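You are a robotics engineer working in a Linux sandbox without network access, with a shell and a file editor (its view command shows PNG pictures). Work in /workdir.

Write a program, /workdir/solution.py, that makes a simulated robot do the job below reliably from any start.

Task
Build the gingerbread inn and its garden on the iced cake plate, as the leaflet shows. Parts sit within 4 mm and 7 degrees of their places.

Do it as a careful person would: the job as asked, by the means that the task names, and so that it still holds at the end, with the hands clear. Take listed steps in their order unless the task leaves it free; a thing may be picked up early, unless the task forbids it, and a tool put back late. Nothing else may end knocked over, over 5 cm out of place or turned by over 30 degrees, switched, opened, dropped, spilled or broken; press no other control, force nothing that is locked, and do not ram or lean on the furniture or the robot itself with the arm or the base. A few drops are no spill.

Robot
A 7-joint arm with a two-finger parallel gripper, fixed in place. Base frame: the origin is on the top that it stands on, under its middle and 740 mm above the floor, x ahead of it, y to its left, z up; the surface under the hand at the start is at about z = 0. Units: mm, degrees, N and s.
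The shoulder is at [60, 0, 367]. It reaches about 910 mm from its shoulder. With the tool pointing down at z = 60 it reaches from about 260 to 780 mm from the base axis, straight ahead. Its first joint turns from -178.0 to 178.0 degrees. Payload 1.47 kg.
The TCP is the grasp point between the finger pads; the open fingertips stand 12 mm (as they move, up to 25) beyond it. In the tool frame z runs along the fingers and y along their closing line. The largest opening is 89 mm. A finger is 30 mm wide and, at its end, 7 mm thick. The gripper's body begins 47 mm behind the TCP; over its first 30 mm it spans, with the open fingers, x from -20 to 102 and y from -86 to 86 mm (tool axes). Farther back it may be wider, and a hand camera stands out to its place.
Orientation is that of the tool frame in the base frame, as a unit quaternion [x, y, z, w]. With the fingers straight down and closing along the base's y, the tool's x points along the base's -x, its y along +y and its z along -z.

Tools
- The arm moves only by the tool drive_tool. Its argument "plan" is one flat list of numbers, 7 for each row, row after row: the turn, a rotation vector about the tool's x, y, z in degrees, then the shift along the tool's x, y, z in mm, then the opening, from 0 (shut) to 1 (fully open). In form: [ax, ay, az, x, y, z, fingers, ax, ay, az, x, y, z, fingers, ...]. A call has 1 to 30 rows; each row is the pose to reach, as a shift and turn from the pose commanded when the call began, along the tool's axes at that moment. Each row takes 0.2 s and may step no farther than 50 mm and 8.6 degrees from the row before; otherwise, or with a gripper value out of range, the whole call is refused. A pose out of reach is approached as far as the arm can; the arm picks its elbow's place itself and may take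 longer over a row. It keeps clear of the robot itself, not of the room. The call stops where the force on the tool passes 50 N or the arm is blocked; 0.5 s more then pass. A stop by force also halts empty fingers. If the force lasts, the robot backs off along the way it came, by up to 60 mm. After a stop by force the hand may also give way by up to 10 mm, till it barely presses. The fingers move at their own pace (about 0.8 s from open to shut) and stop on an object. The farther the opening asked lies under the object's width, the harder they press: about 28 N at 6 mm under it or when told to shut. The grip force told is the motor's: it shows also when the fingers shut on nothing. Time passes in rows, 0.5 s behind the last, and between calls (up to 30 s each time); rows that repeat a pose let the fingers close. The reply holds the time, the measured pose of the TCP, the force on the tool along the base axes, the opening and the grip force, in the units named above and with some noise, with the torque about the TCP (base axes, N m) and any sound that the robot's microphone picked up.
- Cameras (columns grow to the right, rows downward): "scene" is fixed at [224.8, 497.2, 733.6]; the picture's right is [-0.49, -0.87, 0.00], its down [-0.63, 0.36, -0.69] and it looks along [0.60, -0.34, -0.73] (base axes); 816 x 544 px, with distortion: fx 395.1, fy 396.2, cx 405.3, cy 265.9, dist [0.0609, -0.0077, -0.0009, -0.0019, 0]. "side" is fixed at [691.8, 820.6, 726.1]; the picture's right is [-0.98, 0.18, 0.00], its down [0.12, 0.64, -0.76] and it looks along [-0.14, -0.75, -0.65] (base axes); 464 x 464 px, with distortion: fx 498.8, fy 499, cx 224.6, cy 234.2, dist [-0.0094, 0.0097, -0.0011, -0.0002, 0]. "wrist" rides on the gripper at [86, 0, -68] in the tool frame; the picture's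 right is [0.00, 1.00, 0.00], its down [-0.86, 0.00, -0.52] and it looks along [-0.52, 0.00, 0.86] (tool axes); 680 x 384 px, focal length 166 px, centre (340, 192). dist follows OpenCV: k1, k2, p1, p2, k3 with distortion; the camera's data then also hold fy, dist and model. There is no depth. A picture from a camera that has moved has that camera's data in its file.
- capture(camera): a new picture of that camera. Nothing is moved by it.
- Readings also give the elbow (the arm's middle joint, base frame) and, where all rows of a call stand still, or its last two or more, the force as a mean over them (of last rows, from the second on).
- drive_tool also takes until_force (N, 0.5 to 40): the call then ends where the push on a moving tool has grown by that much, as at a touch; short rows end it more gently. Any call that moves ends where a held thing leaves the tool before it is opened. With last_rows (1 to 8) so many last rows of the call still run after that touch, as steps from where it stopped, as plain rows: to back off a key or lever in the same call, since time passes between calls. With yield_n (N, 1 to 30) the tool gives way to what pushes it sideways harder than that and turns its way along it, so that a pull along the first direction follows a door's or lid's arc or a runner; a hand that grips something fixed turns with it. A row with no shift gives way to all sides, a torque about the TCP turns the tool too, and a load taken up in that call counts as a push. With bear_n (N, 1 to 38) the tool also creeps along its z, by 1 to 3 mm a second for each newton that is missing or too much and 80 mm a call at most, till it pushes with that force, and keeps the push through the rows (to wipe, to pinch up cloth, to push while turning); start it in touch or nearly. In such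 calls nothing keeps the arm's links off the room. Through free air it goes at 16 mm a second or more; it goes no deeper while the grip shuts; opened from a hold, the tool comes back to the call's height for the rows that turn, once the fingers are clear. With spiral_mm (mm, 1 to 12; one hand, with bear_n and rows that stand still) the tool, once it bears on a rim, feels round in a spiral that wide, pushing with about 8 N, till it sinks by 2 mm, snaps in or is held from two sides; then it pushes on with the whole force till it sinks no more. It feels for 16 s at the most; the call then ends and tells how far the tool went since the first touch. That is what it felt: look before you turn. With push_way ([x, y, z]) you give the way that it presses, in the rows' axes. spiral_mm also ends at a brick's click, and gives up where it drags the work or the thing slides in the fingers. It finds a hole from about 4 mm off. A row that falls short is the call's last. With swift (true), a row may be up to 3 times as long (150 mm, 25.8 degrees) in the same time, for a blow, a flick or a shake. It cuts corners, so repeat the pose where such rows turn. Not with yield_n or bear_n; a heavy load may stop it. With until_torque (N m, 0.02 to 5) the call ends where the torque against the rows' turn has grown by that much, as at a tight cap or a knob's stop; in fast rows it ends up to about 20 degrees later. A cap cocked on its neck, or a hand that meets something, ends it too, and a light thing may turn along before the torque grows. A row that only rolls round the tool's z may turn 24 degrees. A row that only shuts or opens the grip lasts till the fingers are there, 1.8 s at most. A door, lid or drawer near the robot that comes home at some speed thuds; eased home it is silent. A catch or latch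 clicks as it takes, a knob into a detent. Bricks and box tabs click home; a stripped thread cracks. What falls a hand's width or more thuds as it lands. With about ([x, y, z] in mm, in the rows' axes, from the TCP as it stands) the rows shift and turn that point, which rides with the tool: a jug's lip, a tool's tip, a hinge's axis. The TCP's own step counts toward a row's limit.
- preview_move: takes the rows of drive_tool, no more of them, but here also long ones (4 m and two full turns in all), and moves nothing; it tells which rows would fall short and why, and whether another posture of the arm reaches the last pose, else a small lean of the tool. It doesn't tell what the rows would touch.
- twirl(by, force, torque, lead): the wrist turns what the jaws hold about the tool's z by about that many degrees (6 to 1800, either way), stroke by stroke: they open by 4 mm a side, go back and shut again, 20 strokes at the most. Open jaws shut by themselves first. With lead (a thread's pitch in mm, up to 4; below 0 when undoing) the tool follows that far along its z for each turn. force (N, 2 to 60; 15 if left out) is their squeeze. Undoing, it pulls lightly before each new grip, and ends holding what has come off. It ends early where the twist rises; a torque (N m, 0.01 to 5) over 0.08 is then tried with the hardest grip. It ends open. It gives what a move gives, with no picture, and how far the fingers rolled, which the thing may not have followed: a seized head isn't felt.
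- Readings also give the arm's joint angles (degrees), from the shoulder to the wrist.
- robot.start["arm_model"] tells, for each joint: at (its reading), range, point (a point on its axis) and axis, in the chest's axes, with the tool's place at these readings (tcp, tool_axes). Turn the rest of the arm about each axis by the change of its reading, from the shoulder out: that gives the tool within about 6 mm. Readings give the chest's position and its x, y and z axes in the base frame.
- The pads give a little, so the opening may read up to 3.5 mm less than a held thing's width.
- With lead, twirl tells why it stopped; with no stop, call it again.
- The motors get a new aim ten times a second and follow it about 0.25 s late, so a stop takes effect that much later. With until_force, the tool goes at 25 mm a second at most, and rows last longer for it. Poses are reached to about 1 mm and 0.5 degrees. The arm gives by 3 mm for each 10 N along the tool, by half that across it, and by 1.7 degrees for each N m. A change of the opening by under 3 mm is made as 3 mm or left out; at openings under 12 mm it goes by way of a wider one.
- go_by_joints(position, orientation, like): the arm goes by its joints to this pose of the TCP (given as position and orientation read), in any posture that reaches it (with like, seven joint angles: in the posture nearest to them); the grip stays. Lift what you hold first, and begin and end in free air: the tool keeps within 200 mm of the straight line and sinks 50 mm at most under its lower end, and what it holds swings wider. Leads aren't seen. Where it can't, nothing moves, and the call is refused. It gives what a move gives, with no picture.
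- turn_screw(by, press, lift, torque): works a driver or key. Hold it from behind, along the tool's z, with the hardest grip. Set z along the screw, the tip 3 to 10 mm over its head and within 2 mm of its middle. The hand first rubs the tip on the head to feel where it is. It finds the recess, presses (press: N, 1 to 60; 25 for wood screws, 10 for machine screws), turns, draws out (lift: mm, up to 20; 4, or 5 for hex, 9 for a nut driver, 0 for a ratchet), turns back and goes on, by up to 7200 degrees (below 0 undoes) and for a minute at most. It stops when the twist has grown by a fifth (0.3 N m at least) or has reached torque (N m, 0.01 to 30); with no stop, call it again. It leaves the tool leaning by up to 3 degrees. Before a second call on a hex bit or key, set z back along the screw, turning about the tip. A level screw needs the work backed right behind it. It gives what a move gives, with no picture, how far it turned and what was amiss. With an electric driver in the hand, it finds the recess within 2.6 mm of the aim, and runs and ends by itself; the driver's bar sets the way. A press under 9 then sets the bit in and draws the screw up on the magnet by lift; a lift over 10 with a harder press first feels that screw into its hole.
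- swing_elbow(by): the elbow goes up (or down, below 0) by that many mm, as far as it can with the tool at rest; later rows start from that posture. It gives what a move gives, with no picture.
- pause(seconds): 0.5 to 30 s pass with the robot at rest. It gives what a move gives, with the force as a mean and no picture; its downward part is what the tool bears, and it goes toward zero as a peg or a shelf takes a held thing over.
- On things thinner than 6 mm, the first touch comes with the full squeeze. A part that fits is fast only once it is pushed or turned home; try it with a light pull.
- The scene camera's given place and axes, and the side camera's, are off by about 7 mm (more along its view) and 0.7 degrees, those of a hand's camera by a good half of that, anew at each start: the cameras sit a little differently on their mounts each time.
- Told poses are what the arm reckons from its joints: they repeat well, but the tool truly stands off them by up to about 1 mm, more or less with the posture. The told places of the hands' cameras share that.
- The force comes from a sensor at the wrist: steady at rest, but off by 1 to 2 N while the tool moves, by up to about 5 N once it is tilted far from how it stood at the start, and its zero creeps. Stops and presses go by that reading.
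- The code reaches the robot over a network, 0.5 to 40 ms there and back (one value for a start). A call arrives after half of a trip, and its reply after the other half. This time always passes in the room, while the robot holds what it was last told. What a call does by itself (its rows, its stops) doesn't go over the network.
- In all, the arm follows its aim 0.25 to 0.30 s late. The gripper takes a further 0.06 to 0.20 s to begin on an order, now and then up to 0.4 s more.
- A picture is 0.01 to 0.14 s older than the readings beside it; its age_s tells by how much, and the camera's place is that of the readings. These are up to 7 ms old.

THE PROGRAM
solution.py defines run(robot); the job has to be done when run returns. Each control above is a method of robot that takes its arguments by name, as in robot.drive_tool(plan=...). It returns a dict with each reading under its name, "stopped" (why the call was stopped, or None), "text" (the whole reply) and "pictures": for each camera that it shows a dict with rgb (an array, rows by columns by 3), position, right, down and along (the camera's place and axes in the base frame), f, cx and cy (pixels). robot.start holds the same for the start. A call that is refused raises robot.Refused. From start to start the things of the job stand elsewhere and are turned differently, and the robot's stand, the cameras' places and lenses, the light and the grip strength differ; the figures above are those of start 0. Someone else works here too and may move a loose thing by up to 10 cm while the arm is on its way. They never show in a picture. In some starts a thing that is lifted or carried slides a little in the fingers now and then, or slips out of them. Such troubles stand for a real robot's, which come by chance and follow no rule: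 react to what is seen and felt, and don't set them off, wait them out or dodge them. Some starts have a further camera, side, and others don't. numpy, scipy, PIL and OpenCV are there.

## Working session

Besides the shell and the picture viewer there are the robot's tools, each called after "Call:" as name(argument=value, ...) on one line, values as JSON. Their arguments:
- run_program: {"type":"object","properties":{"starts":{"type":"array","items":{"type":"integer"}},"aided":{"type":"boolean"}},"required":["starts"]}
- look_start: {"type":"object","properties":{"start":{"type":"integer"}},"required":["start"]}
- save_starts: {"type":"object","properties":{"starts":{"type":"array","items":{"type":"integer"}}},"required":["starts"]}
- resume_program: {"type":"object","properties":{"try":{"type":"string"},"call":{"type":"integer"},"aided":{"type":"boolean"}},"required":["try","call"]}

Start 0 reads:
t: 0.0
position: [457.9, -69.5, 360.9]
orientation: [-0.001, 1.0, 0.0, 0.0]
contact_force: [0.0, 0.0, 0.0]
moment: [0.0, 0.0, 0.0]
grip_width: 88.8
gripper_force: 0.0
joint angles: [-96.9, -50.0, 64.2, 122.3, 43.7, 86.5, 132.8]
elbow: [131.9, 203.0, 573.1]
chest position: [0.0, -0.1, 367.2]
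chest axes: [[1.0, 0.0005, 0.0], [-0.0005, 1.0, 0.0], [0.0, 0.0, 1.0]]
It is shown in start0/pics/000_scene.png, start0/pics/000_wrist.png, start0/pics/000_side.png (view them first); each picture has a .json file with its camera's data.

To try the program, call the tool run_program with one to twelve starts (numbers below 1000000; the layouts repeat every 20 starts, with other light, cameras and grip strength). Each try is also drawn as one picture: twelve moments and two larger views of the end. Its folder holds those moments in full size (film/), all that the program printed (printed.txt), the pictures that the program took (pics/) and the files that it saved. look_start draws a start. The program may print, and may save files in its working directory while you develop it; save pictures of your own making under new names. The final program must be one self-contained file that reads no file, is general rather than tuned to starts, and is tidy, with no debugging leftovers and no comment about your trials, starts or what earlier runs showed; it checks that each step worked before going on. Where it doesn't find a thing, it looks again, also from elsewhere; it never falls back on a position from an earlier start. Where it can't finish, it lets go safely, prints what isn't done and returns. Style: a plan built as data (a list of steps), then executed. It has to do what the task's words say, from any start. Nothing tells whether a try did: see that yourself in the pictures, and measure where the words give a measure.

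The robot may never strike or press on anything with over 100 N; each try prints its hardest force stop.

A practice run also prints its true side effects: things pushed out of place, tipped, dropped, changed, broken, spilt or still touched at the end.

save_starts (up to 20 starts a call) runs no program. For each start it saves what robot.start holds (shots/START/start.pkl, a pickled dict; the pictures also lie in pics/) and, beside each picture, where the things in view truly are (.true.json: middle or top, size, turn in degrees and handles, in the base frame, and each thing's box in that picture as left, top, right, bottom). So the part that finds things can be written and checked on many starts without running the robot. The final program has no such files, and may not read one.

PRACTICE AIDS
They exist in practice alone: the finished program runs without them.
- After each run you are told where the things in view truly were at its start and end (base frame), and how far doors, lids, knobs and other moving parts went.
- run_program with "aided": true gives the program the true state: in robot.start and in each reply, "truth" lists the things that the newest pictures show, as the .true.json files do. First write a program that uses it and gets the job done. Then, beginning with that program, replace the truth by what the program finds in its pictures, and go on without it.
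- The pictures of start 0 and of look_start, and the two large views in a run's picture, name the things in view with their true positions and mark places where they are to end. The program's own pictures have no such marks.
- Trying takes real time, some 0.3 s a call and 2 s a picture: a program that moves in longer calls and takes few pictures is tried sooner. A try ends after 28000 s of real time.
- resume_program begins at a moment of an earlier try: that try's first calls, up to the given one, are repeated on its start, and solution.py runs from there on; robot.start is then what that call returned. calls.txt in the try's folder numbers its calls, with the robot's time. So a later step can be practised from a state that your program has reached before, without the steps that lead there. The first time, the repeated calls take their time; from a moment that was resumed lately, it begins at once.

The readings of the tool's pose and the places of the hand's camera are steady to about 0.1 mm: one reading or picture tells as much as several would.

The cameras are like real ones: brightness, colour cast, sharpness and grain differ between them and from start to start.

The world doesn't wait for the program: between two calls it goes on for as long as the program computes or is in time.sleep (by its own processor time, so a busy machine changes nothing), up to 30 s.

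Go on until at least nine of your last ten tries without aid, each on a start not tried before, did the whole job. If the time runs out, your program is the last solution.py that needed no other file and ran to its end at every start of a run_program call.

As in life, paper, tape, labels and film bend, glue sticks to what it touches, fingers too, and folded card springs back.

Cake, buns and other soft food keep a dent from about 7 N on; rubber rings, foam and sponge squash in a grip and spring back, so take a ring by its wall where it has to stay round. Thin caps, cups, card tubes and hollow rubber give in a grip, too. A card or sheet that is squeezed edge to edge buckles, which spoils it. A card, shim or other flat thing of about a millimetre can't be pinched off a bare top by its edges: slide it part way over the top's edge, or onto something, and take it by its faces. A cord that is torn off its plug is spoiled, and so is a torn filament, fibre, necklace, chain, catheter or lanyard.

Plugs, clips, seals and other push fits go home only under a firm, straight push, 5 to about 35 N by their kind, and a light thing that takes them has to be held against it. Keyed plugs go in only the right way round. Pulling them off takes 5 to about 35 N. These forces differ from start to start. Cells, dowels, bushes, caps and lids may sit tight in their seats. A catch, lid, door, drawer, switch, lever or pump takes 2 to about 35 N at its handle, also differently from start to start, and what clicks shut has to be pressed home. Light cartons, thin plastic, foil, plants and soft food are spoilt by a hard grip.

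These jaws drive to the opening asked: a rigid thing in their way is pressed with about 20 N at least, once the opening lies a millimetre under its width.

```bash
cd /workdir && ls -laR . | head -60 && cat start0/pics/*.json; nproc; free -g; python3 -V
```

```text
.:
total 16
drwxr-xr-x  4 agent agent 4096 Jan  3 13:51 .
drwxr-xr-x 22 root  root  4096 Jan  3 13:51 ..
drwxr-xr-x  2 agent agent 4096 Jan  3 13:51 pics
drwxr-xr-x  3 agent agent 4096 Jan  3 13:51 start0

./pics:
total 8
drwxr-xr-x 2 agent agent 4096 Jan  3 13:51 .
drwxr-xr-x 4 agent agent 4096 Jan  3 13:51 ..

./start0:
total 12
drwxr-xr-x 3 agent agent 4096 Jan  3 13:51 .
drwxr-xr-x 4 agent agent 4096 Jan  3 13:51 ..
drwxr-xr-x 2 agent agent 4096 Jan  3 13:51 pics

./start0/pics:
total 1496
drwxr-xr-x 2 agent agent   4096 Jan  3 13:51 .
drwxr-xr-x 3 agent agent   4096 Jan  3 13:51 ..
-rw-r--r-- 1 agent agent    276 Jan  1  1970 000_scene.json
-rw-r--r-- 1 agent agent 652276 Jan  1  1970 000_scene.png
-rw-r--r-- 1 agent agent    274 Jan  1  1970 000_side.json
-rw-r--r-- 1 agent agent 387381 Jan  1  1970 000_side.png
-rw-r--r-- 1 agent agent    191 Jan  1  1970 000_wrist.json
-rw-r--r-- 1 agent agent 464301 Jan  1  1970 000_wrist.png
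{"position": [224.8, 497.2, 733.6], "right": [-0.4947, -0.8691, 0.0], "down": [-0.6326, 0.3601, -0.6856], "along": [0.5959, -0.3392, -0.7279], "f": 395.1, "cx": 405.3, "cy": 265.9, "fy": 396.2, "dist": [0.0609, -0.0077, -0.0009, -0.0019, 0], "model": "radial", "age_s": 0.092}{"position": [691.8, 820.6, 726.1], "right": [-0.9831, 0.1829, 0.0], "down": [0.119, 0.6399, -0.7592], "along": [-0.1388, -0.7464, -0.6509], "f": 498.8, "cx": 224.6, "cy": 234.2, "fy": 499.0, "dist": [-0.0094, 0.0097, -0.0011, -0.0002, 0], "model": "radial", "age_s": 0.057}{"position": [372.2, -70.0, 429.3], "right": [-0.0007, 1.0, -0.0007], "down": [0.856, 0.001, 0.5169], "along": [0.5169, -0.0002, -0.856], "f": 165.7, "cx": 340.0, "cy": 192.0, "age_s": 0.023}2
               total        used        free      shared  buff/cache   available
Mem:               3           0           3           0           0           3
Swap:              0           0           0
Python 3.13.15
```

View /workdir/start0/pics/000_scene.png

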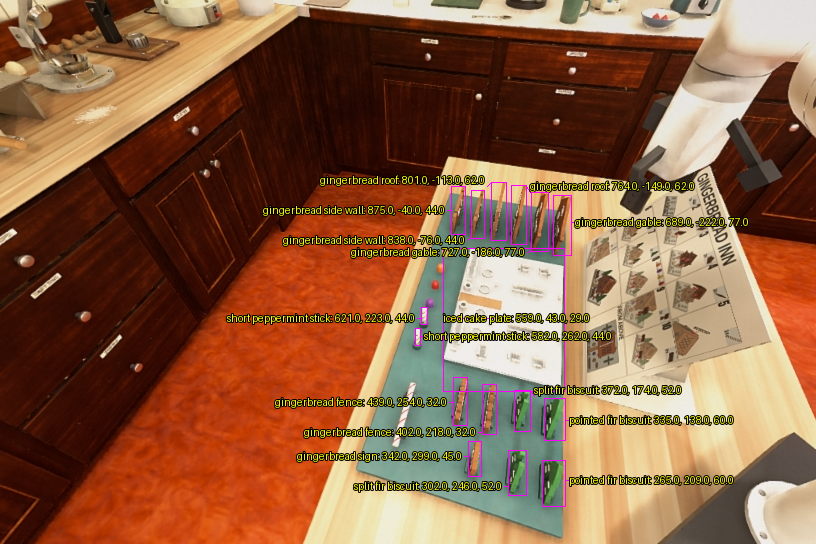

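View /workdir/start0/pics/000_wrist.png

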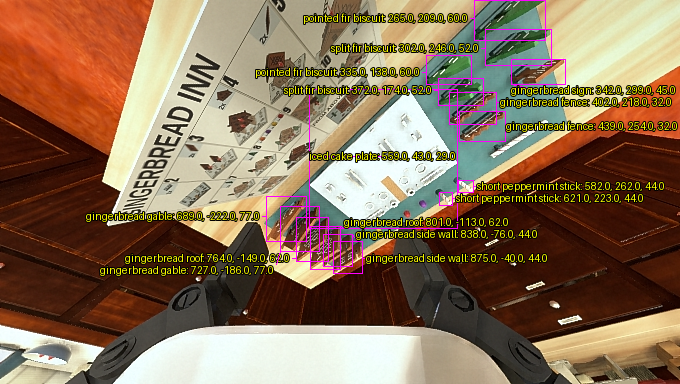

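View /workdir/start0/pics/000_side.png

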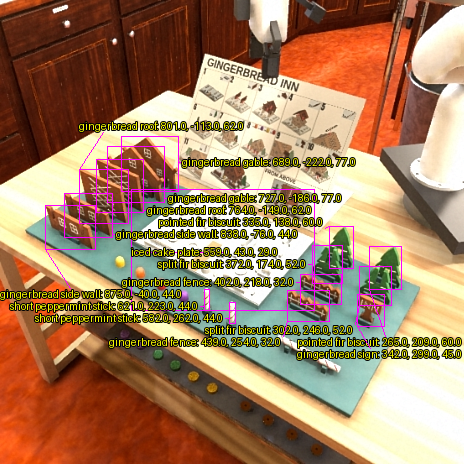

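Call:
save_starts(starts=[0,1,2,3,4,5,6,7,8,9,10,11,12,13,14,15,16,17,18,19])

```text
shots/0: start.pkl, pics/000_scene.true.json, pics/000_wrist.true.json, pics/000_side.true.json
shots/1: start.pkl, pics/000_scene.true.json, pics/000_wrist.true.json, pics/000_side.true.json
shots/2: start.pkl, pics/000_scene.true.json, pics/000_wrist.true.json, pics/000_side.true.json
shots/3: start.pkl, pics/000_scene.true.json, pics/000_wrist.true.json, pics/000_side.true.json
shots/4: start.pkl, pics/000_scene.true.json, pics/000_wrist.true.json, pics/000_side.true.json
shots/5: start.pkl, pics/000_scene.true.json, pics/000_wrist.true.json, pics/000_side.true.json
shots/6: start.pkl, pics/000_scene.true.json, pics/000_wrist.true.json, pics/000_side.true.json
shots/7: start.pkl, pics/000_scene.true.json, pics/000_wrist.true.json, pics/000_side.true.json
shots/8: start.pkl, pics/000_scene.true.json, pics/000_wrist.true.json, pics/000_side.true.json
start 9: the simulator could not run this start; take another
shots/10: start.pkl, pics/000_scene.true.json, pics/000_wrist.true.json, pics/000_side.true.json
shots/11: start.pkl, pics/000_scene.true.json, pics/000_wrist.true.json, pics/000_side.true.json
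shots/12: start.pkl, pics/000_scene.true.json, pics/000_wrist.true.json, pics/000_side.true.json
shots/13: start.pkl, pics/000_scene.true.json, pics/000_wrist.true.json, pics/000_side.true.json
shots/14: start.pkl, pics/000_scene.true.json, pics/000_wrist.true.json, pics/000_side.true.json
shots/15: start.pkl, pics/000_scene.true.json, pics/000_wrist.true.json, pics/000_side.true.json
shots/16: start.pkl, pics/000_scene.true.json, pics/000_wrist.true.json, pics/000_side.true.json
shots/17: start.pkl, pics/000_scene.true.json, pics/000_wrist.true.json, pics/000_side.true.json
shots/18: start.pkl, pics/000_scene.true.json, pics/000_wrist.true.json, pics/000_side.true.json
shots/19: start.pkl, pics/000_scene.true.json, pics/000_wrist.true.json, pics/000_side.true.json
```

```bash
cd /workdir && ls -R shots/0 && cat shots/0/pics/000_scene.true.json && python3 -c "
import pickle
s=pickle.load(open('shots/0/start.pkl','rb'))
for k,v in s.items():
    if k=='pictures':
        for c,p in v.items(): print(c,{a:(b if a!='rgb' else b.shape) for a,b in p.items()})
    else: print(k,':',v)
"; pip list 2>/dev/null
```

```text
shots/0:
pics
start.pkl

shots/0/pics:
000_scene.json
000_scene.png
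000_scene.true.json
000_side.json
000_side.png
000_side.true.json
000_wrist.json
000_wrist.png
000_wrist.true.json
{"time_s": 0.0, "things": [{"name": "iced cake plate", "centre": [559.0, 43.0, 29.0], "size": [320.0, 224.0, 29.0], "yaw": 135.0, "tilt": 0, "foot_top_z": [14.0, 43.0], "box": [443, 248, 564, 391]}, {"name": "gingerbread side wall", "centre": [838.0, -76.0, 44.0], "size": [130.0, 8.0, 60.0], "yaw": 135.0, "tilt": 0, "foot_top_z": [14.0, 74.0], "box": [471, 190, 484, 238]}, {"name": "gingerbread gable", "centre": [689.0, -222.0, 77.0], "size": [178.0, 8.0, 125.0], "yaw": 135.0, "tilt": 0, "foot_top_z": [14.0, 139.0], "box": [553, 195, 571, 255]}, {"name": "gingerbread roof", "centre": [764.0, -149.0, 62.0], "size": [125.0, 8.0, 96.0], "yaw": 135.0, "tilt": 0, "foot_top_z": [14.0, 110.0], "box": [511, 185, 526, 244]}, {"name": "split fir biscuit", "centre": [372.0, 174.0, 52.0], "size": [60.0, 8.0, 76.0], "yaw": 135.0, "tilt": 0, "foot_top_z": [14.0, 90.0], "box": [514, 390, 530, 431]}, {"name": "pointed fir biscuit", "centre": [335.0, 138.0, 60.0], "size": [60.0, 8.0, 92.0], "yaw": 135.0, "tilt": 0, "foot_top_z": [14.0, 106.0], "box": [544, 398, 565, 440]}, {"name": "gingerbread fence", "centre": [402.0, 218.0, 32.0], "size": [80.0, 8.0, 36.0], "yaw": 135.0, "tilt": 0, "foot_top_z": [14.0, 50.0], "box": [482, 384, 496, 434]}, {"name": "gingerbread side wall", "centre": [875.0, -40.0, 44.0], "size": [130.0, 8.0, 60.0], "yaw": 135.0, "tilt": 0, "foot_top_z": [14.0, 74.0], "box": [451, 186, 465, 234]}, {"name": "gingerbread gable", "centre": [727.0, -186.0, 77.0], "size": [178.0, 8.0, 125.0], "yaw": 135.0, "tilt": 0, "foot_top_z": [14.0, 139.0], "box": [531, 192, 548, 251]}, {"name": "gingerbread roof", "centre": [801.0, -113.0, 62.0], "size": [125.0, 8.0, 96.0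], "yaw": 135.0, "tilt": 0, "foot_top_z": [14.0, 110.0], "box": [491, 182, 506, 240]}, {"name": "split fir biscuit", "centre": [302.0, 246.0, 52.0], "size": [60.0, 8.0, 76.0], "yaw": 135.0, "tilt": 0, "foot_top_z": [14.0, 90.0], "box": [508, 450, 526, 495]}, {"name": "pointed fir biscuit", "centre": [265.0, 209.0, 60.0], "size": [60.0, 8.0, 92.0], "yaw": 135.0, "tilt": 0, "foot_top_z": [14.0, 106.0], "box": [542, 460, 565, 506]}, {"name": "gingerbread fence", "centre": [439.0, 254.0, 32.0], "size": [80.0, 8.0, 36.0], "yaw": 135.0, "tilt": 0, "foot_top_z": [14.0, 50.0], "box": [453, 377, 467, 425]}, {"name": "gingerbread sign", "centre": [342.0, 299.0, 45.0], "size": [42.0, 8.0, 61.0], "yaw": 135.0, "tilt": 0, "foot_top_z": [14.0, 75.0], "box": [468, 441, 481, 476]}, {"name": "short peppermint stick", "centre": [621.0, 223.0, 44.0], "size": [9.0, 9.0, 60.0], "yaw": 135.0, "tilt": 0, "foot_top_z": [14.0, 74.0], "box": [421, 307, 427, 324]}, {"name": "short peppermint stick", "centre": [582.0, 262.0, 44.0], "size": [9.0, 9.0, 60.0], "yaw": 135.0, "tilt": 0, "foot_top_z": [14.0, 74.0], "box": [415, 328, 420, 345]}]}stopped : None
text : t: 0.0
position: [457.9, -69.5, 360.9]
orientation: [-0.001, 1.0, 0.0, 0.0]
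contact_force: [0.0, 0.0, 0.0]
moment: [0.0, 0.0, 0.0]
grip_width: 88.8
gripper_force: 0.0
joint angles: [-96.9, -50.0, 64.2, 122.3, 43.7, 86.5, 132.8]
elbow: [131.9, 203.0, 573.1]
chest position: [0.0, -0.1, 367.2]
chest axes: [[1.0, 0.0005, 0.0], [-0.0005, 1.0, 0.0], [0.0, 0.0, 1.0]]
t : 0.0
position : [457.9, -69.5, 360.9]
orientation : [-0.001, 1.0, 0.0, 0.0]
contact_force : [0.0, 0.0, 0.0]
moment : [0.0, 0.0, 0.0]
grip_width : 88.8
gripper_force : 0.0
joint angles : [-96.9, -50.0, 64.2, 122.3, 43.7, 86.5, 132.8]
elbow : [131.9, 203.0, 573.1]
chest position : [0.0, -0.1, 367.2]
chest axes : [[1.0, 0.0005, 0.0], [-0.0005, 1.0, 0.0], [0.0, 0.0, 1.0]]
scene {'position': array([224.8, 497.2, 733.6]), 'right': array([-0.4947, -0.8691,  0.    ]), 'down': array([-0.6326,  0.3601, -0.6856]), 'along': array([ 0.5959, -0.3392, -0.7279]), 'f': 395.1, 'cx': 405.3, 'cy': 265.9, 'fy': 396.2, 'dist': array([ 0.0609, -0.0077, -0.0009, -0.0019,  0.    ]), 'model': 'radial', 'age_s': 0.092, 'rgb': (544, 816, 3)}
wrist {'position': array([372.2, -70. , 429.3]), 'right': array([-7.e-04,  1.e+00, -7.e-04]), 'down': array([0.856 , 0.001 , 0.5169]), 'along': array([ 5.169e-01, -2.000e-04, -8.560e-01]), 'f': 165.7, 'cx': 340.0, 'cy': 192.0, 'age_s': 0.023, 'rgb': (384, 680, 3)}
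side {'position': array([691.8, 820.6, 726.1]), 'right': array([-0.9831,  0.1829,  0.    ]), 'down': array([ 0.119 ,  0.6399, -0.7592]), 'along': array([-0.1388, -0.7464, -0.6509]), 'f': 498.8, 'cx': 224.6, 'cy': 234.2, 'fy': 499.0, 'dist': array([-0.0094,  0.0097, -0.0011, -0.0002,  0.    ]), 'model': 'radial', 'age_s': 0.057, 'rgb': (464, 464, 3)}
arm_model : {'at': [-96.86, -50.04, 64.23, 122.28, 43.75, 86.49, 132.77], 'range': [[-175.0, 175.0], [-116.0, 118.0], [-175.0, 175.0], [-3.0, 181.0], [-175.0, 175.0], [-95.0, 178.0], [-175.0, 175.0]], 'point': [[60.0, 0.0, 0.0], [60.0, 0.0, 0.0], [86.8, 223.0, 188.2], [132.0, 202.8, 205.7], [406.1, -13.9, 240.6], [406.1, -13.9, 240.6], [457.8, -69.6, 143.6]], 'axis': [[0.0, 0.0, 1.0], [0.9928, -0.1194, 0.0], [0.0915, 0.761, 0.6423], [0.5008, 0.5223, -0.6902], [0.6788, -0.7317, -0.0612], [0.7331, 0.6801, 0.0], [0.0, 0.0, -1.0]], 'slides': [False, False, False, False, False, False, False], 'tcp': [457.8, -69.6, -6.2], 'tool_axes': [[-1.0, -0.0014, 0.0], [-0.0014, 1.0, 0.0], [0.0, 0.0, -1.0]]}
```

```bash
cd /workdir && mkdir -p v && python3 -c "
import json,glob,pickle
for s in range(20):
    try: t=json.load(open(f'shots/{s}/pics/000_scene.true.json'))
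    except: continue
    st=pickle.load(open(f'shots/{s}/start.pkl','rb'))
    print('==',s, list(st['pictures']), st['position'], st['orientation'], st['pictures']['wrist']['f'], st['pictures']['wrist']['rgb'].shape, st['pictures']['scene']['rgb'].shape)
    for th in sorted(t['things'],key=lambda a:a['name']): print('   ',th['name'],th['centre'],th['size'],th['yaw'],th['tilt'],th['foot_top_z'])
" | head -150
python3 -c "
from PIL import Image
im=Image.open('shots/0/pics/000_side.png'); im.resize((1392,1392),Image.LANCZOS).save('v/a.png')
im=Image.open('shots/0/pics/000_scene.png').crop((340,140,816,544)); im.resize((476*3,404*3),Image.LANCZOS).save('v/b.png')
"
```

```text
== 0 ['scene', 'wrist', 'side'] [457.9, -69.5, 360.9] [-0.001, 1.0, 0.0, 0.0] 165.7 (384, 680, 3) (544, 816, 3)
    gingerbread fence [402.0, 218.0, 32.0] [80.0, 8.0, 36.0] 135.0 0 [14.0, 50.0]
    gingerbread fence [439.0, 254.0, 32.0] [80.0, 8.0, 36.0] 135.0 0 [14.0, 50.0]
    gingerbread gable [689.0, -222.0, 77.0] [178.0, 8.0, 125.0] 135.0 0 [14.0, 139.0]
    gingerbread gable [727.0, -186.0, 77.0] [178.0, 8.0, 125.0] 135.0 0 [14.0, 139.0]
    gingerbread roof [764.0, -149.0, 62.0] [125.0, 8.0, 96.0] 135.0 0 [14.0, 110.0]
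    gingerbread roof [801.0, -113.0, 62.0] [125.0, 8.0, 96.0] 135.0 0 [14.0, 110.0]
    gingerbread side wall [838.0, -76.0, 44.0] [130.0, 8.0, 60.0] 135.0 0 [14.0, 74.0]
    gingerbread side wall [875.0, -40.0, 44.0] [130.0, 8.0, 60.0] 135.0 0 [14.0, 74.0]
    gingerbread sign [342.0, 299.0, 45.0] [42.0, 8.0, 61.0] 135.0 0 [14.0, 75.0]
    iced cake plate [559.0, 43.0, 29.0] [320.0, 224.0, 29.0] 135.0 0 [14.0, 43.0]
    pointed fir biscuit [335.0, 138.0, 60.0] [60.0, 8.0, 92.0] 135.0 0 [14.0, 106.0]
    pointed fir biscuit [265.0, 209.0, 60.0] [60.0, 8.0, 92.0] 135.0 0 [14.0, 106.0]
    short peppermint stick [621.0, 223.0, 44.0] [9.0, 9.0, 60.0] 135.0 0 [14.0, 74.0]
    short peppermint stick [582.0, 262.0, 44.0] [9.0, 9.0, 60.0] 135.0 0 [14.0, 74.0]
    split fir biscuit [372.0, 174.0, 52.0] [60.0, 8.0, 76.0] 135.0 0 [14.0, 90.0]
    split fir biscuit [302.0, 246.0, 52.0] [60.0, 8.0, 76.0] 135.0 0 [14.0, 90.0]
== 1 ['scene', 'wrist', 'side'] [-86.7, 367.9, 363.3] [0.0, 1.0, 0.0, 0.0] 165.7 (384, 680, 3) (544, 816, 3)
    gingerbread fence [237.0, 673.0, 32.0] [80.0, 8.0, 36.0] 96.0 0 [14.0, 50.0]
    gingerbread fence [288.0, 679.0, 32.0] [80.0, 8.0, 36.0] 96.0 0 [14.0, 50.0]
    gingerbread gable [185.0, 150.0, 77.0] [178.0, 8.0, 125.0] 96.0 0 [14.0, 139.0]
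    gingerbread gable [237.0, 156.0, 77.0] [178.0, 8.0, 125.0] 96.0 0 [14.0, 139.0]
    gingerbread roof [289.0, 161.0, 62.0] [125.0, 8.0, 96.0] 96.0 0 [14.0, 110.0]
    gingerbread roof [341.0, 166.0, 62.0] [125.0, 8.0, 96.0] 96.0 0 [14.0, 110.0]
    gingerbread side wall [392.0, 171.0, 44.0] [130.0, 8.0, 60.0] 96.0 0 [14.0, 74.0]
    gingerbread side wall [444.0, 177.0, 44.0] [130.0, 8.0, 60.0] 96.0 0 [14.0, 74.0]
    gingerbread sign [240.0, 774.0, 45.0] [42.0, 8.0, 61.0] 96.0 0 [14.0, 75.0]
    iced cake plate [249.0, 438.0, 29.0] [320.0, 224.0, 29.0] 96.0 0 [14.0, 43.0]
    pointed fir biscuit [134.0, 653.0, 60.0] [60.0, 8.0, 92.0] 96.0 0 [14.0, 106.0]
    pointed fir biscuit [124.0, 752.0, 60.0] [60.0, 8.0, 92.0] 96.0 0 [14.0, 106.0]
    short peppermint stick [410.0, 540.0, 44.0] [9.0, 9.0, 60.0] 96.0 0 [14.0, 74.0]
    short peppermint stick [404.0, 595.0, 44.0] [9.0, 9.0, 60.0] 96.0 0 [14.0, 74.0]
    split fir biscuit [186.0, 658.0, 52.0] [60.0, 8.0, 76.0] 96.0 0 [14.0, 90.0]
    split fir biscuit [176.0, 758.0, 52.0] [60.0, 8.0, 76.0] 96.0 0 [14.0, 90.0]
== 2 ['scene', 'wrist', 'side'] [186.3, 398.7, 259.8] [0.0, 1.0, 0.0, 0.0] 165.7 (384, 680, 3) (544, 816, 3)
    gingerbread fence [367.0, 585.0, 32.0] [80.0, 8.0, 36.0] 91.0 0 [14.0, 50.0]
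    gingerbread fence [419.0, 586.0, 32.0] [80.0, 8.0, 36.0] 91.0 0 [14.0, 50.0]
    gingerbread gable [272.0, 68.0, 77.0] [178.0, 8.0, 125.0] 91.0 0 [14.0, 139.0]
    gingerbread gable [324.0, 69.0, 77.0] [178.0, 8.0, 125.0] 91.0 0 [14.0, 139.0]
    gingerbread roof [376.0, 70.0, 62.0] [125.0, 8.0, 96.0] 91.0 0 [14.0, 110.0]
    gingerbread roof [428.0, 71.0, 62.0] [125.0, 8.0, 96.0] 91.0 0 [14.0, 110.0]
    gingerbread side wall [480.0, 72.0, 44.0] [130.0, 8.0, 60.0] 91.0 0 [14.0, 74.0]
    gingerbread side wall [532.0, 72.0, 44.0] [130.0, 8.0, 60.0] 91.0 0 [14.0, 74.0]
    gingerbread sign [380.0, 685.0, 45.0] [42.0, 8.0, 61.0] 91.0 0 [14.0, 75.0]
    iced cake plate [360.0, 350.0, 29.0] [320.0, 224.0, 29.0] 91.0 0 [14.0, 43.0]
    pointed fir biscuit [264.0, 573.0, 60.0] [60.0, 8.0, 92.0] 91.0 0 [14.0, 106.0]
    pointed fir biscuit [262.0, 673.0, 60.0] [60.0, 8.0, 92.0] 91.0 0 [14.0, 106.0]
    short peppermint stick [529.0, 437.0, 44.0] [9.0, 9.0, 60.0] 91.0 0 [14.0, 74.0]
    short peppermint stick [528.0, 492.0, 44.0] [9.0, 9.0, 60.0] 91.0 0 [14.0, 74.0]
    split fir biscuit [316.0, 574.0, 52.0] [60.0, 8.0, 76.0] 91.0 0 [14.0, 90.0]
    split fir biscuit [314.0, 674.0, 52.0] [60.0, 8.0, 76.0] 91.0 0 [14.0, 90.0]
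== 3 ['scene', 'wrist', 'side'] [182.8, -306.2, 346.1] [0.001, 1.0, 0.001, 0.0] 165.7 (384, 680, 3) (544, 816, 3)
    gingerbread fence [560.0, -360.0, 32.0] [80.0, 8.0, 36.0] 0.0 0 [14.0, 50.0]
    gingerbread fence [560.0, -412.0, 32.0] [80.0, 8.0, 36.0] 0.0 0 [14.0, 50.0]
    gingerbread gable [46.0, -252.0, 77.0] [178.0, 8.0, 125.0] 0.0 0 [14.0, 139.0]
    gingerbread gable [46.0, -304.0, 77.0] [178.0, 8.0, 125.0] 0.0 0 [14.0, 139.0]
    gingerbread roof [45.0, -356.0, 62.0] [125.0, 8.0, 96.0] 0.0 0 [14.0, 110.0]
    gingerbread roof [45.0, -408.0, 62.0] [125.0, 8.0, 96.0] 0.0 0 [14.0, 110.0]
    gingerbread side wall [45.0, -460.0, 44.0] [130.0, 8.0, 60.0] 0.0 0 [14.0, 74.0]
    gingerbread side wall [44.0, -512.0, 44.0] [130.0, 8.0, 60.0] 0.0 0 [14.0, 74.0]
    gingerbread sign [660.0, -375.0, 45.0] [42.0, 8.0, 61.0] 0.0 0 [14.0, 75.0]
    iced cake plate [325.0, -348.0, 29.0] [320.0, 224.0, 29.0] 0.0 0 [14.0, 43.0]
    pointed fir biscuit [551.0, -256.0, 60.0] [60.0, 8.0, 92.0] 0.0 0 [14.0, 106.0]
    pointed fir biscuit [651.0, -257.0, 60.0] [60.0, 8.0, 92.0] 0.0 0 [14.0, 106.0]
    short peppermint stick [409.0, -518.0, 44.0] [9.0, 9.0, 60.0] 0.0 0 [14.0, 74.0]
    short peppermint stick [464.0, -519.0, 44.0] [9.0, 9.0, 60.0] 0.0 0 [14.0, 74.0]
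    split fir biscuit [551.0, -308.0, 52.0] [60.0, 8.0, 76.0] 0.0 0 [14.0, 90.0]
    split fir biscuit [651.0, -309.0, 52.0] [60.0, 8.0, 76.0] 0.0 0 [14.0, 90.0]
== 4 ['scene', 'wrist', 'side'] [377.6, -367.5, 308.7] [0.0, 1.0, 0.0, 0.0] 165.7 (384, 680, 3) (544, 816, 3)
    gingerbread fence [655.0, -348.0, 32.0] [80.0, 8.0, 36.0] -7.0 0 [14.0, 50.0]
    gingerbread fence [649.0, -399.0, 32.0] [80.0, 8.0, 36.0] -7.0 0 [14.0, 50.0]
    gingerbread gable [156.0, -184.0, 77.0] [178.0, 8.0, 125.0] -7.0 0 [14.0, 139.0]
    gingerbread gable [150.0, -236.0, 77.0] [178.0, 8.0, 125.0] -7.0 0 [14.0, 139.0]
    gingerbread roof [144.0, -287.0, 62.0] [125.0, 8.0, 96.0] -7.0 0 [14.0, 110.0]
    gingerbread roof [138.0, -339.0, 62.0] [125.0, 8.0, 96.0] -7.0 0 [14.0, 110.0]
    gingerbread side wall [132.0, -390.0, 44.0] [130.0, 8.0, 60.0] -7.0 0 [14.0, 74.0]
    gingerbread side wall [126.0, -442.0, 44.0] [130.0, 8.0, 60.0] -7.0 0 [14.0, 74.0]
    gingerbread sign [753.0, -374.0, 45.0] [42.0, 8.0, 61.0] -7.0 0 [14.0, 75.0]
    iced cake plate [423.0, -309.0, 29.0] [320.0, 224.0, 29.0] -7.0 0 [14.0, 43.0]
    pointed fir biscuit [658.0, -243.0, 60.0] [60.0, 8.0, 92.0] -7.0 0 [14.0, 106.0]
    pointed fir biscuit [757.0, -255.0, 60.0] [60.0, 8.0, 92.0] -7.0 0 [14.0, 106.0]
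    short peppermint stick [488.0, -488.0, 44.0] [9.0, 9.0, 60.0] -7.0 0 [14.0, 74.0]
    short peppermint stick [542.0, -495.0, 44.0] [9.0, 9.0, 60.0] -7.0 0 [14.0, 74.0]
    split fir biscuit [652.0, -295.0, 52.0] [60.0, 8.0, 76.0] -7.0 0 [14.0, 90.0]
    split fir biscuit [751.0, -307.0, 52.0] [60.0, 8.0, 76.0] -7.0 0 [14.0, 90.0]
== 5 ['scene', 'wrist', 'side'] [424.9, -183.6, 306.0] [-0.001, 1.0, 0.0, 0.0] 165.7 (384, 680, 3) (544, 816, 3)
    gingerbread fence [407.0, 244.0, 32.0] [80.0, 8.0, 36.0] 140.0 0 [14.0, 50.0]
    gingerbread fence [441.0, 284.0, 32.0] [80.0, 8.0, 36.0] 140.0 0 [14.0, 50.0]
    gingerbread gable [733.0, -169.0, 77.0] [178.0, 8.0, 125.0] 140.0 0 [14.0, 139.0]
    gingerbread gable [766.0, -129.0, 77.0] [178.0, 8.0, 125.0] 140.0 0 [14.0, 139.0]
    gingerbread roof [800.0, -89.0, 62.0] [125.0, 8.0, 96.0] 140.0 0 [14.0, 110.0]
    gingerbread roof [833.0, -50.0, 62.0] [125.0, 8.0, 96.0] 140.0 0 [14.0, 110.0]
    gingerbread side wall [867.0, -10.0, 44.0] [130.0, 8.0, 60.0] 140.0 0 [14.0, 74.0]
    gingerbread side wall [901.0, 30.0, 44.0] [130.0, 8.0, 60.0] 140.0 0 [14.0, 74.0]
    gingerbread sign [340.0, 319.0, 45.0] [42.0, 8.0, 61.0] 140.0 0 [14.0, 75.0]
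    iced cake plate [579.0, 84.0, 29.0] [320.0, 224.0, 29.0] 140.0 0 [14.0, 43.0]
    pointed fir biscuit [347.0, 158.0, 60.0] [60.0, 8.0, 92.0] 140.0 0 [14.0, 106.0]
    pointed fir biscuit [271.0, 223.0, 60.0] [60.0, 8.0, 92.0] 140.0 0 [14.0, 106.0]
    short peppermint stick [624.0, 268.0, 44.0] [9.0, 9.0, 60.0] 140.0 0 [14.0, 74.0]
    short peppermint stick [582.0, 304.0, 44.0] [9.0, 9.0, 60.0] 140.0 0 [14.0, 74.0]
    split fir biscuit [381.0, 198.0, 52.0] [60.0, 8.0, 76.0] 140.0 0 [14.0, 90.0]
    split fir biscuit [305.0, 263.0, 52.0] [60.0, 8.0, 76.0] 140.0 0 [14.0, 90.0]
== 6 ['scene', 'wrist', 'side'] [433.1, 313.1, 317.2] [-0.001, 1.0, 0.0, 0.001] 165.7 (384, 680, 3) (544, 816, 3)
    gingerbread fence [709.0, 172.0, 32.0] [80.0, 8.0, 36.0] 40.0 0 [14.0, 50.0]
    gingerbread fence [742.0, 133.0, 32.0] [80.0, 8.0, 36.0] 40.0 0 [14.0, 50.0]
    gingerbread gable [249.0, -82.0, 77.0] [178.0, 8.0, 125.0] 40.0 0 [14.0, 139.0]
    gingerbread gable [283.0, -122.0, 77.0] [178.0, 8.0, 125.0] 40.0 0 [14.0, 139.0]
    gingerbread roof [316.0, -162.0, 62.0] [125.0, 8.0, 96.0] 40.0 0 [14.0, 110.0]
    gingerbread roof [350.0, -201.0, 62.0] [125.0, 8.0, 96.0] 40.0 0 [14.0, 110.0]
    gingerbread side wall [384.0, -241.0, 44.0] [130.0, 8.0, 60.0] 40.0 0 [14.0, 74.0]
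    gingerbread side wall [418.0, -280.0, 44.0] [130.0, 8.0, 60.0] 40.0 0 [14.0, 74.0]
    gingerbread sign [794.0, 226.0, 45.0] [42.0, 8.0, 61.0] 40.0 0 [14.0, 75.0]
    iced cake plate [523.0, 28.0, 29.0] [320.0, 224.0, 29.0] 40.0 0 [14.0, 43.0]
    pointed fir biscuit [634.0, 245.0, 60.0] [60.0, 8.0, 92.0] 40.0 0 [14.0, 106.0]
    pointed fir biscuit [710.0, 310.0, 60.0] [60.0, 8.0, 92.0] 40.0 0 [14.0, 106.0]
    short peppermint stick [697.0, -46.0, 44.0] [9.0, 9.0, 60.0] 40.0 0 [14.0, 74.0]
    short peppermint stick [739.0, -10.0, 44.0] [9.0, 9.0, 60.0] 40.0 0 [14.0, 74.0]
    split fir biscuit [667.0, 205.0, 52.0] [60.0, 8.0, 76.0] 40.0 0 [14.0, 90.0]
    split fir biscuit [743.0, 270.0, 52.0] [60.0, 8.0, 76.0] 40.0 0 [14.0, 90.0]
== 7 ['scene', 'wrist', 'side'] [241.5, 283.7, 319.5] [0.0, 1.0, 0.0, 0.0] 165.7 (384, 680, 3) (544, 816, 3)
    gingerbread fence [676.0, 202.0, 32.0] [80.0, 8.0, 36.0] 48.0 0 [14.0, 50.0]
    gingerbread fence [715.0, 168.0, 32.0] [80.0, 8.0, 36.0] 48.0 0 [14.0, 50.0]
    gingerbread gable [253.0, -109.0, 77.0] [178.0, 8.0, 125.0] 48.0 0 [14.0, 139.0]
    gingerbread gable [292.0, -144.0, 77.0] [178.0, 8.0, 125.0] 48.0 0 [14.0, 139.0]
    gingerbread roof [330.0, -179.0, 62.0] [125.0, 8.0, 96.0] 48.0 0 [14.0, 110.0]
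    gingerbread roof [369.0, -214.0, 62.0] [125.0, 8.0, 96.0] 48.0 0 [14.0, 110.0]
    gingerbread side wall [407.0, -249.0, 44.0] [130.0, 8.0, 60.0] 48.0 0 [14.0, 74.0]
    gingerbread side wall [446.0, -284.0, 44.0] [130.0, 8.0, 60.0] 48.0 0 [14.0, 74.0]
    gingerbread sign [754.0, 267.0, 45.0] [42.0, 8.0, 61.0] 48.0 0 [14.0, 75.0]
    iced cake plate [510.0, 36.0, 29.0] [320.0, 224.0, 29.0] 48.0 0 [14.0, 43.0]
    pointed fir biscuit [592.0, 265.0, 60.0] [60.0, 8.0, 92.0] 48.0 0 [14.0, 106.0]
    pointed fir biscuit [660.0, 339.0, 60.0] [60.0, 8.0, 92.0] 48.0 0 [14.0, 106.0]
    short peppermint stick [693.0, -15.0, 44.0] [9.0, 9.0, 60.0] 48.0 0 [14.0, 74.0]
    short peppermint stick [730.0, 25.0, 44.0] [9.0, 9.0, 60.0] 48.0 0 [14.0, 74.0]
    split fir biscuit [631.0, 230.0, 52.0] [60.0, 8.0, 76.0] 48.0 0 [14.0, 90.0]
    split fir biscuit [698.0, 304.0, 52.0] [60.0, 8.0, 76.0] 48.0 0 [14.0, 90.0]
== 8 ['scene', 'wrist', 'side'] [342.2, -293.7, 286.5] [-0.003, 1.0, -0.003, -0.001] 165.7 (384, 680, 3) (544, 816, 3)
    gingerbread fence [520.0, -413.0, 32.0] [80.0, 8.0, 36.0] 2.0 0 [14.0, 50.0]
    gingerbread fence [522.0, -465.0, 32.0] [80.0, 8.0, 36.0] 2.0 0 [14.0, 50.0]
    gingerbread gable [3.0, -322.0, 77.0] [178.0, 8.0, 125.0] 2.0 0 [14.0, 139.0]
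    gingerbread gable [4.0, -374.0, 77.0] [178.0, 8.0, 125.0] 2.0 0 [14.0, 139.0]
    gingerbread roof [5.0, -426.0, 62.0] [125.0, 8.0, 96.0] 2.0 0 [14.0, 110.0]
    gingerbread roof [7.0, -478.0, 62.0] [125.0, 8.0, 96.0] 2.0 0 [14.0, 110.0]
    gingerbread side wall [8.0, -530.0, 44.0] [130.0, 8.0, 60.0] 2.0 0 [14.0, 74.0]
    gingerbread side wall [9.0, -582.0, 44.0] [130.0, 8.0, 60.0] 2.0 0 [14.0, 74.0]
    gingerbread sign [621.0, -424.0, 45.0] [42.0, 8.0, 61.0] 2.0 0 [14.0, 75.0]
    iced cake plate [285.0, -408.0, 29.0] [320.0, 224.0, 29.0] 2.0 0 [14.0, 43.0]
    pointed fir biscuit [507.0, -309.0, 60.0] [60.0, 8.0, 92.0] 2.0 0 [14.0, 106.0]
    pointed fir biscuit [607.0, -306.0, 60.0] [60.0, 8.0, 92.0] 2.0 0 [14.0, 106.0]
    short peppermint stick [374.0, -575.0, 44.0] [9.0, 9.0, 60.0] 2.0 0 [14.0, 74.0]Traceback (most recent call last):
  File "<string>", line 7, in <module>
    print('==',s, list(st['pictures']), st['position'], st['orientation'], st['pictures']['wrist']['f'], st['pictures']['wrist']['rgb'].shape, st['pictures']['scene']['rgb'].shape)
    ~~~~~^^^^^^^^^^^^^^^^^^^^^^^^^^^^^^^^^^^^^^^^^^^^^^^^^^^^^^^^^^^^^^^^^^^^^^^^^^^^^^^^^^^^^^^^^^^^^^^^^^^^^^^^^^^^^^^^^^^^^^^^^^^^^^^^^^^^^^^^^^^^^^^^^^^^^^^^^^^^^^^^^^^^^^^^^^^
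BrokenPipeError: [Errno 32] Broken pipe
```

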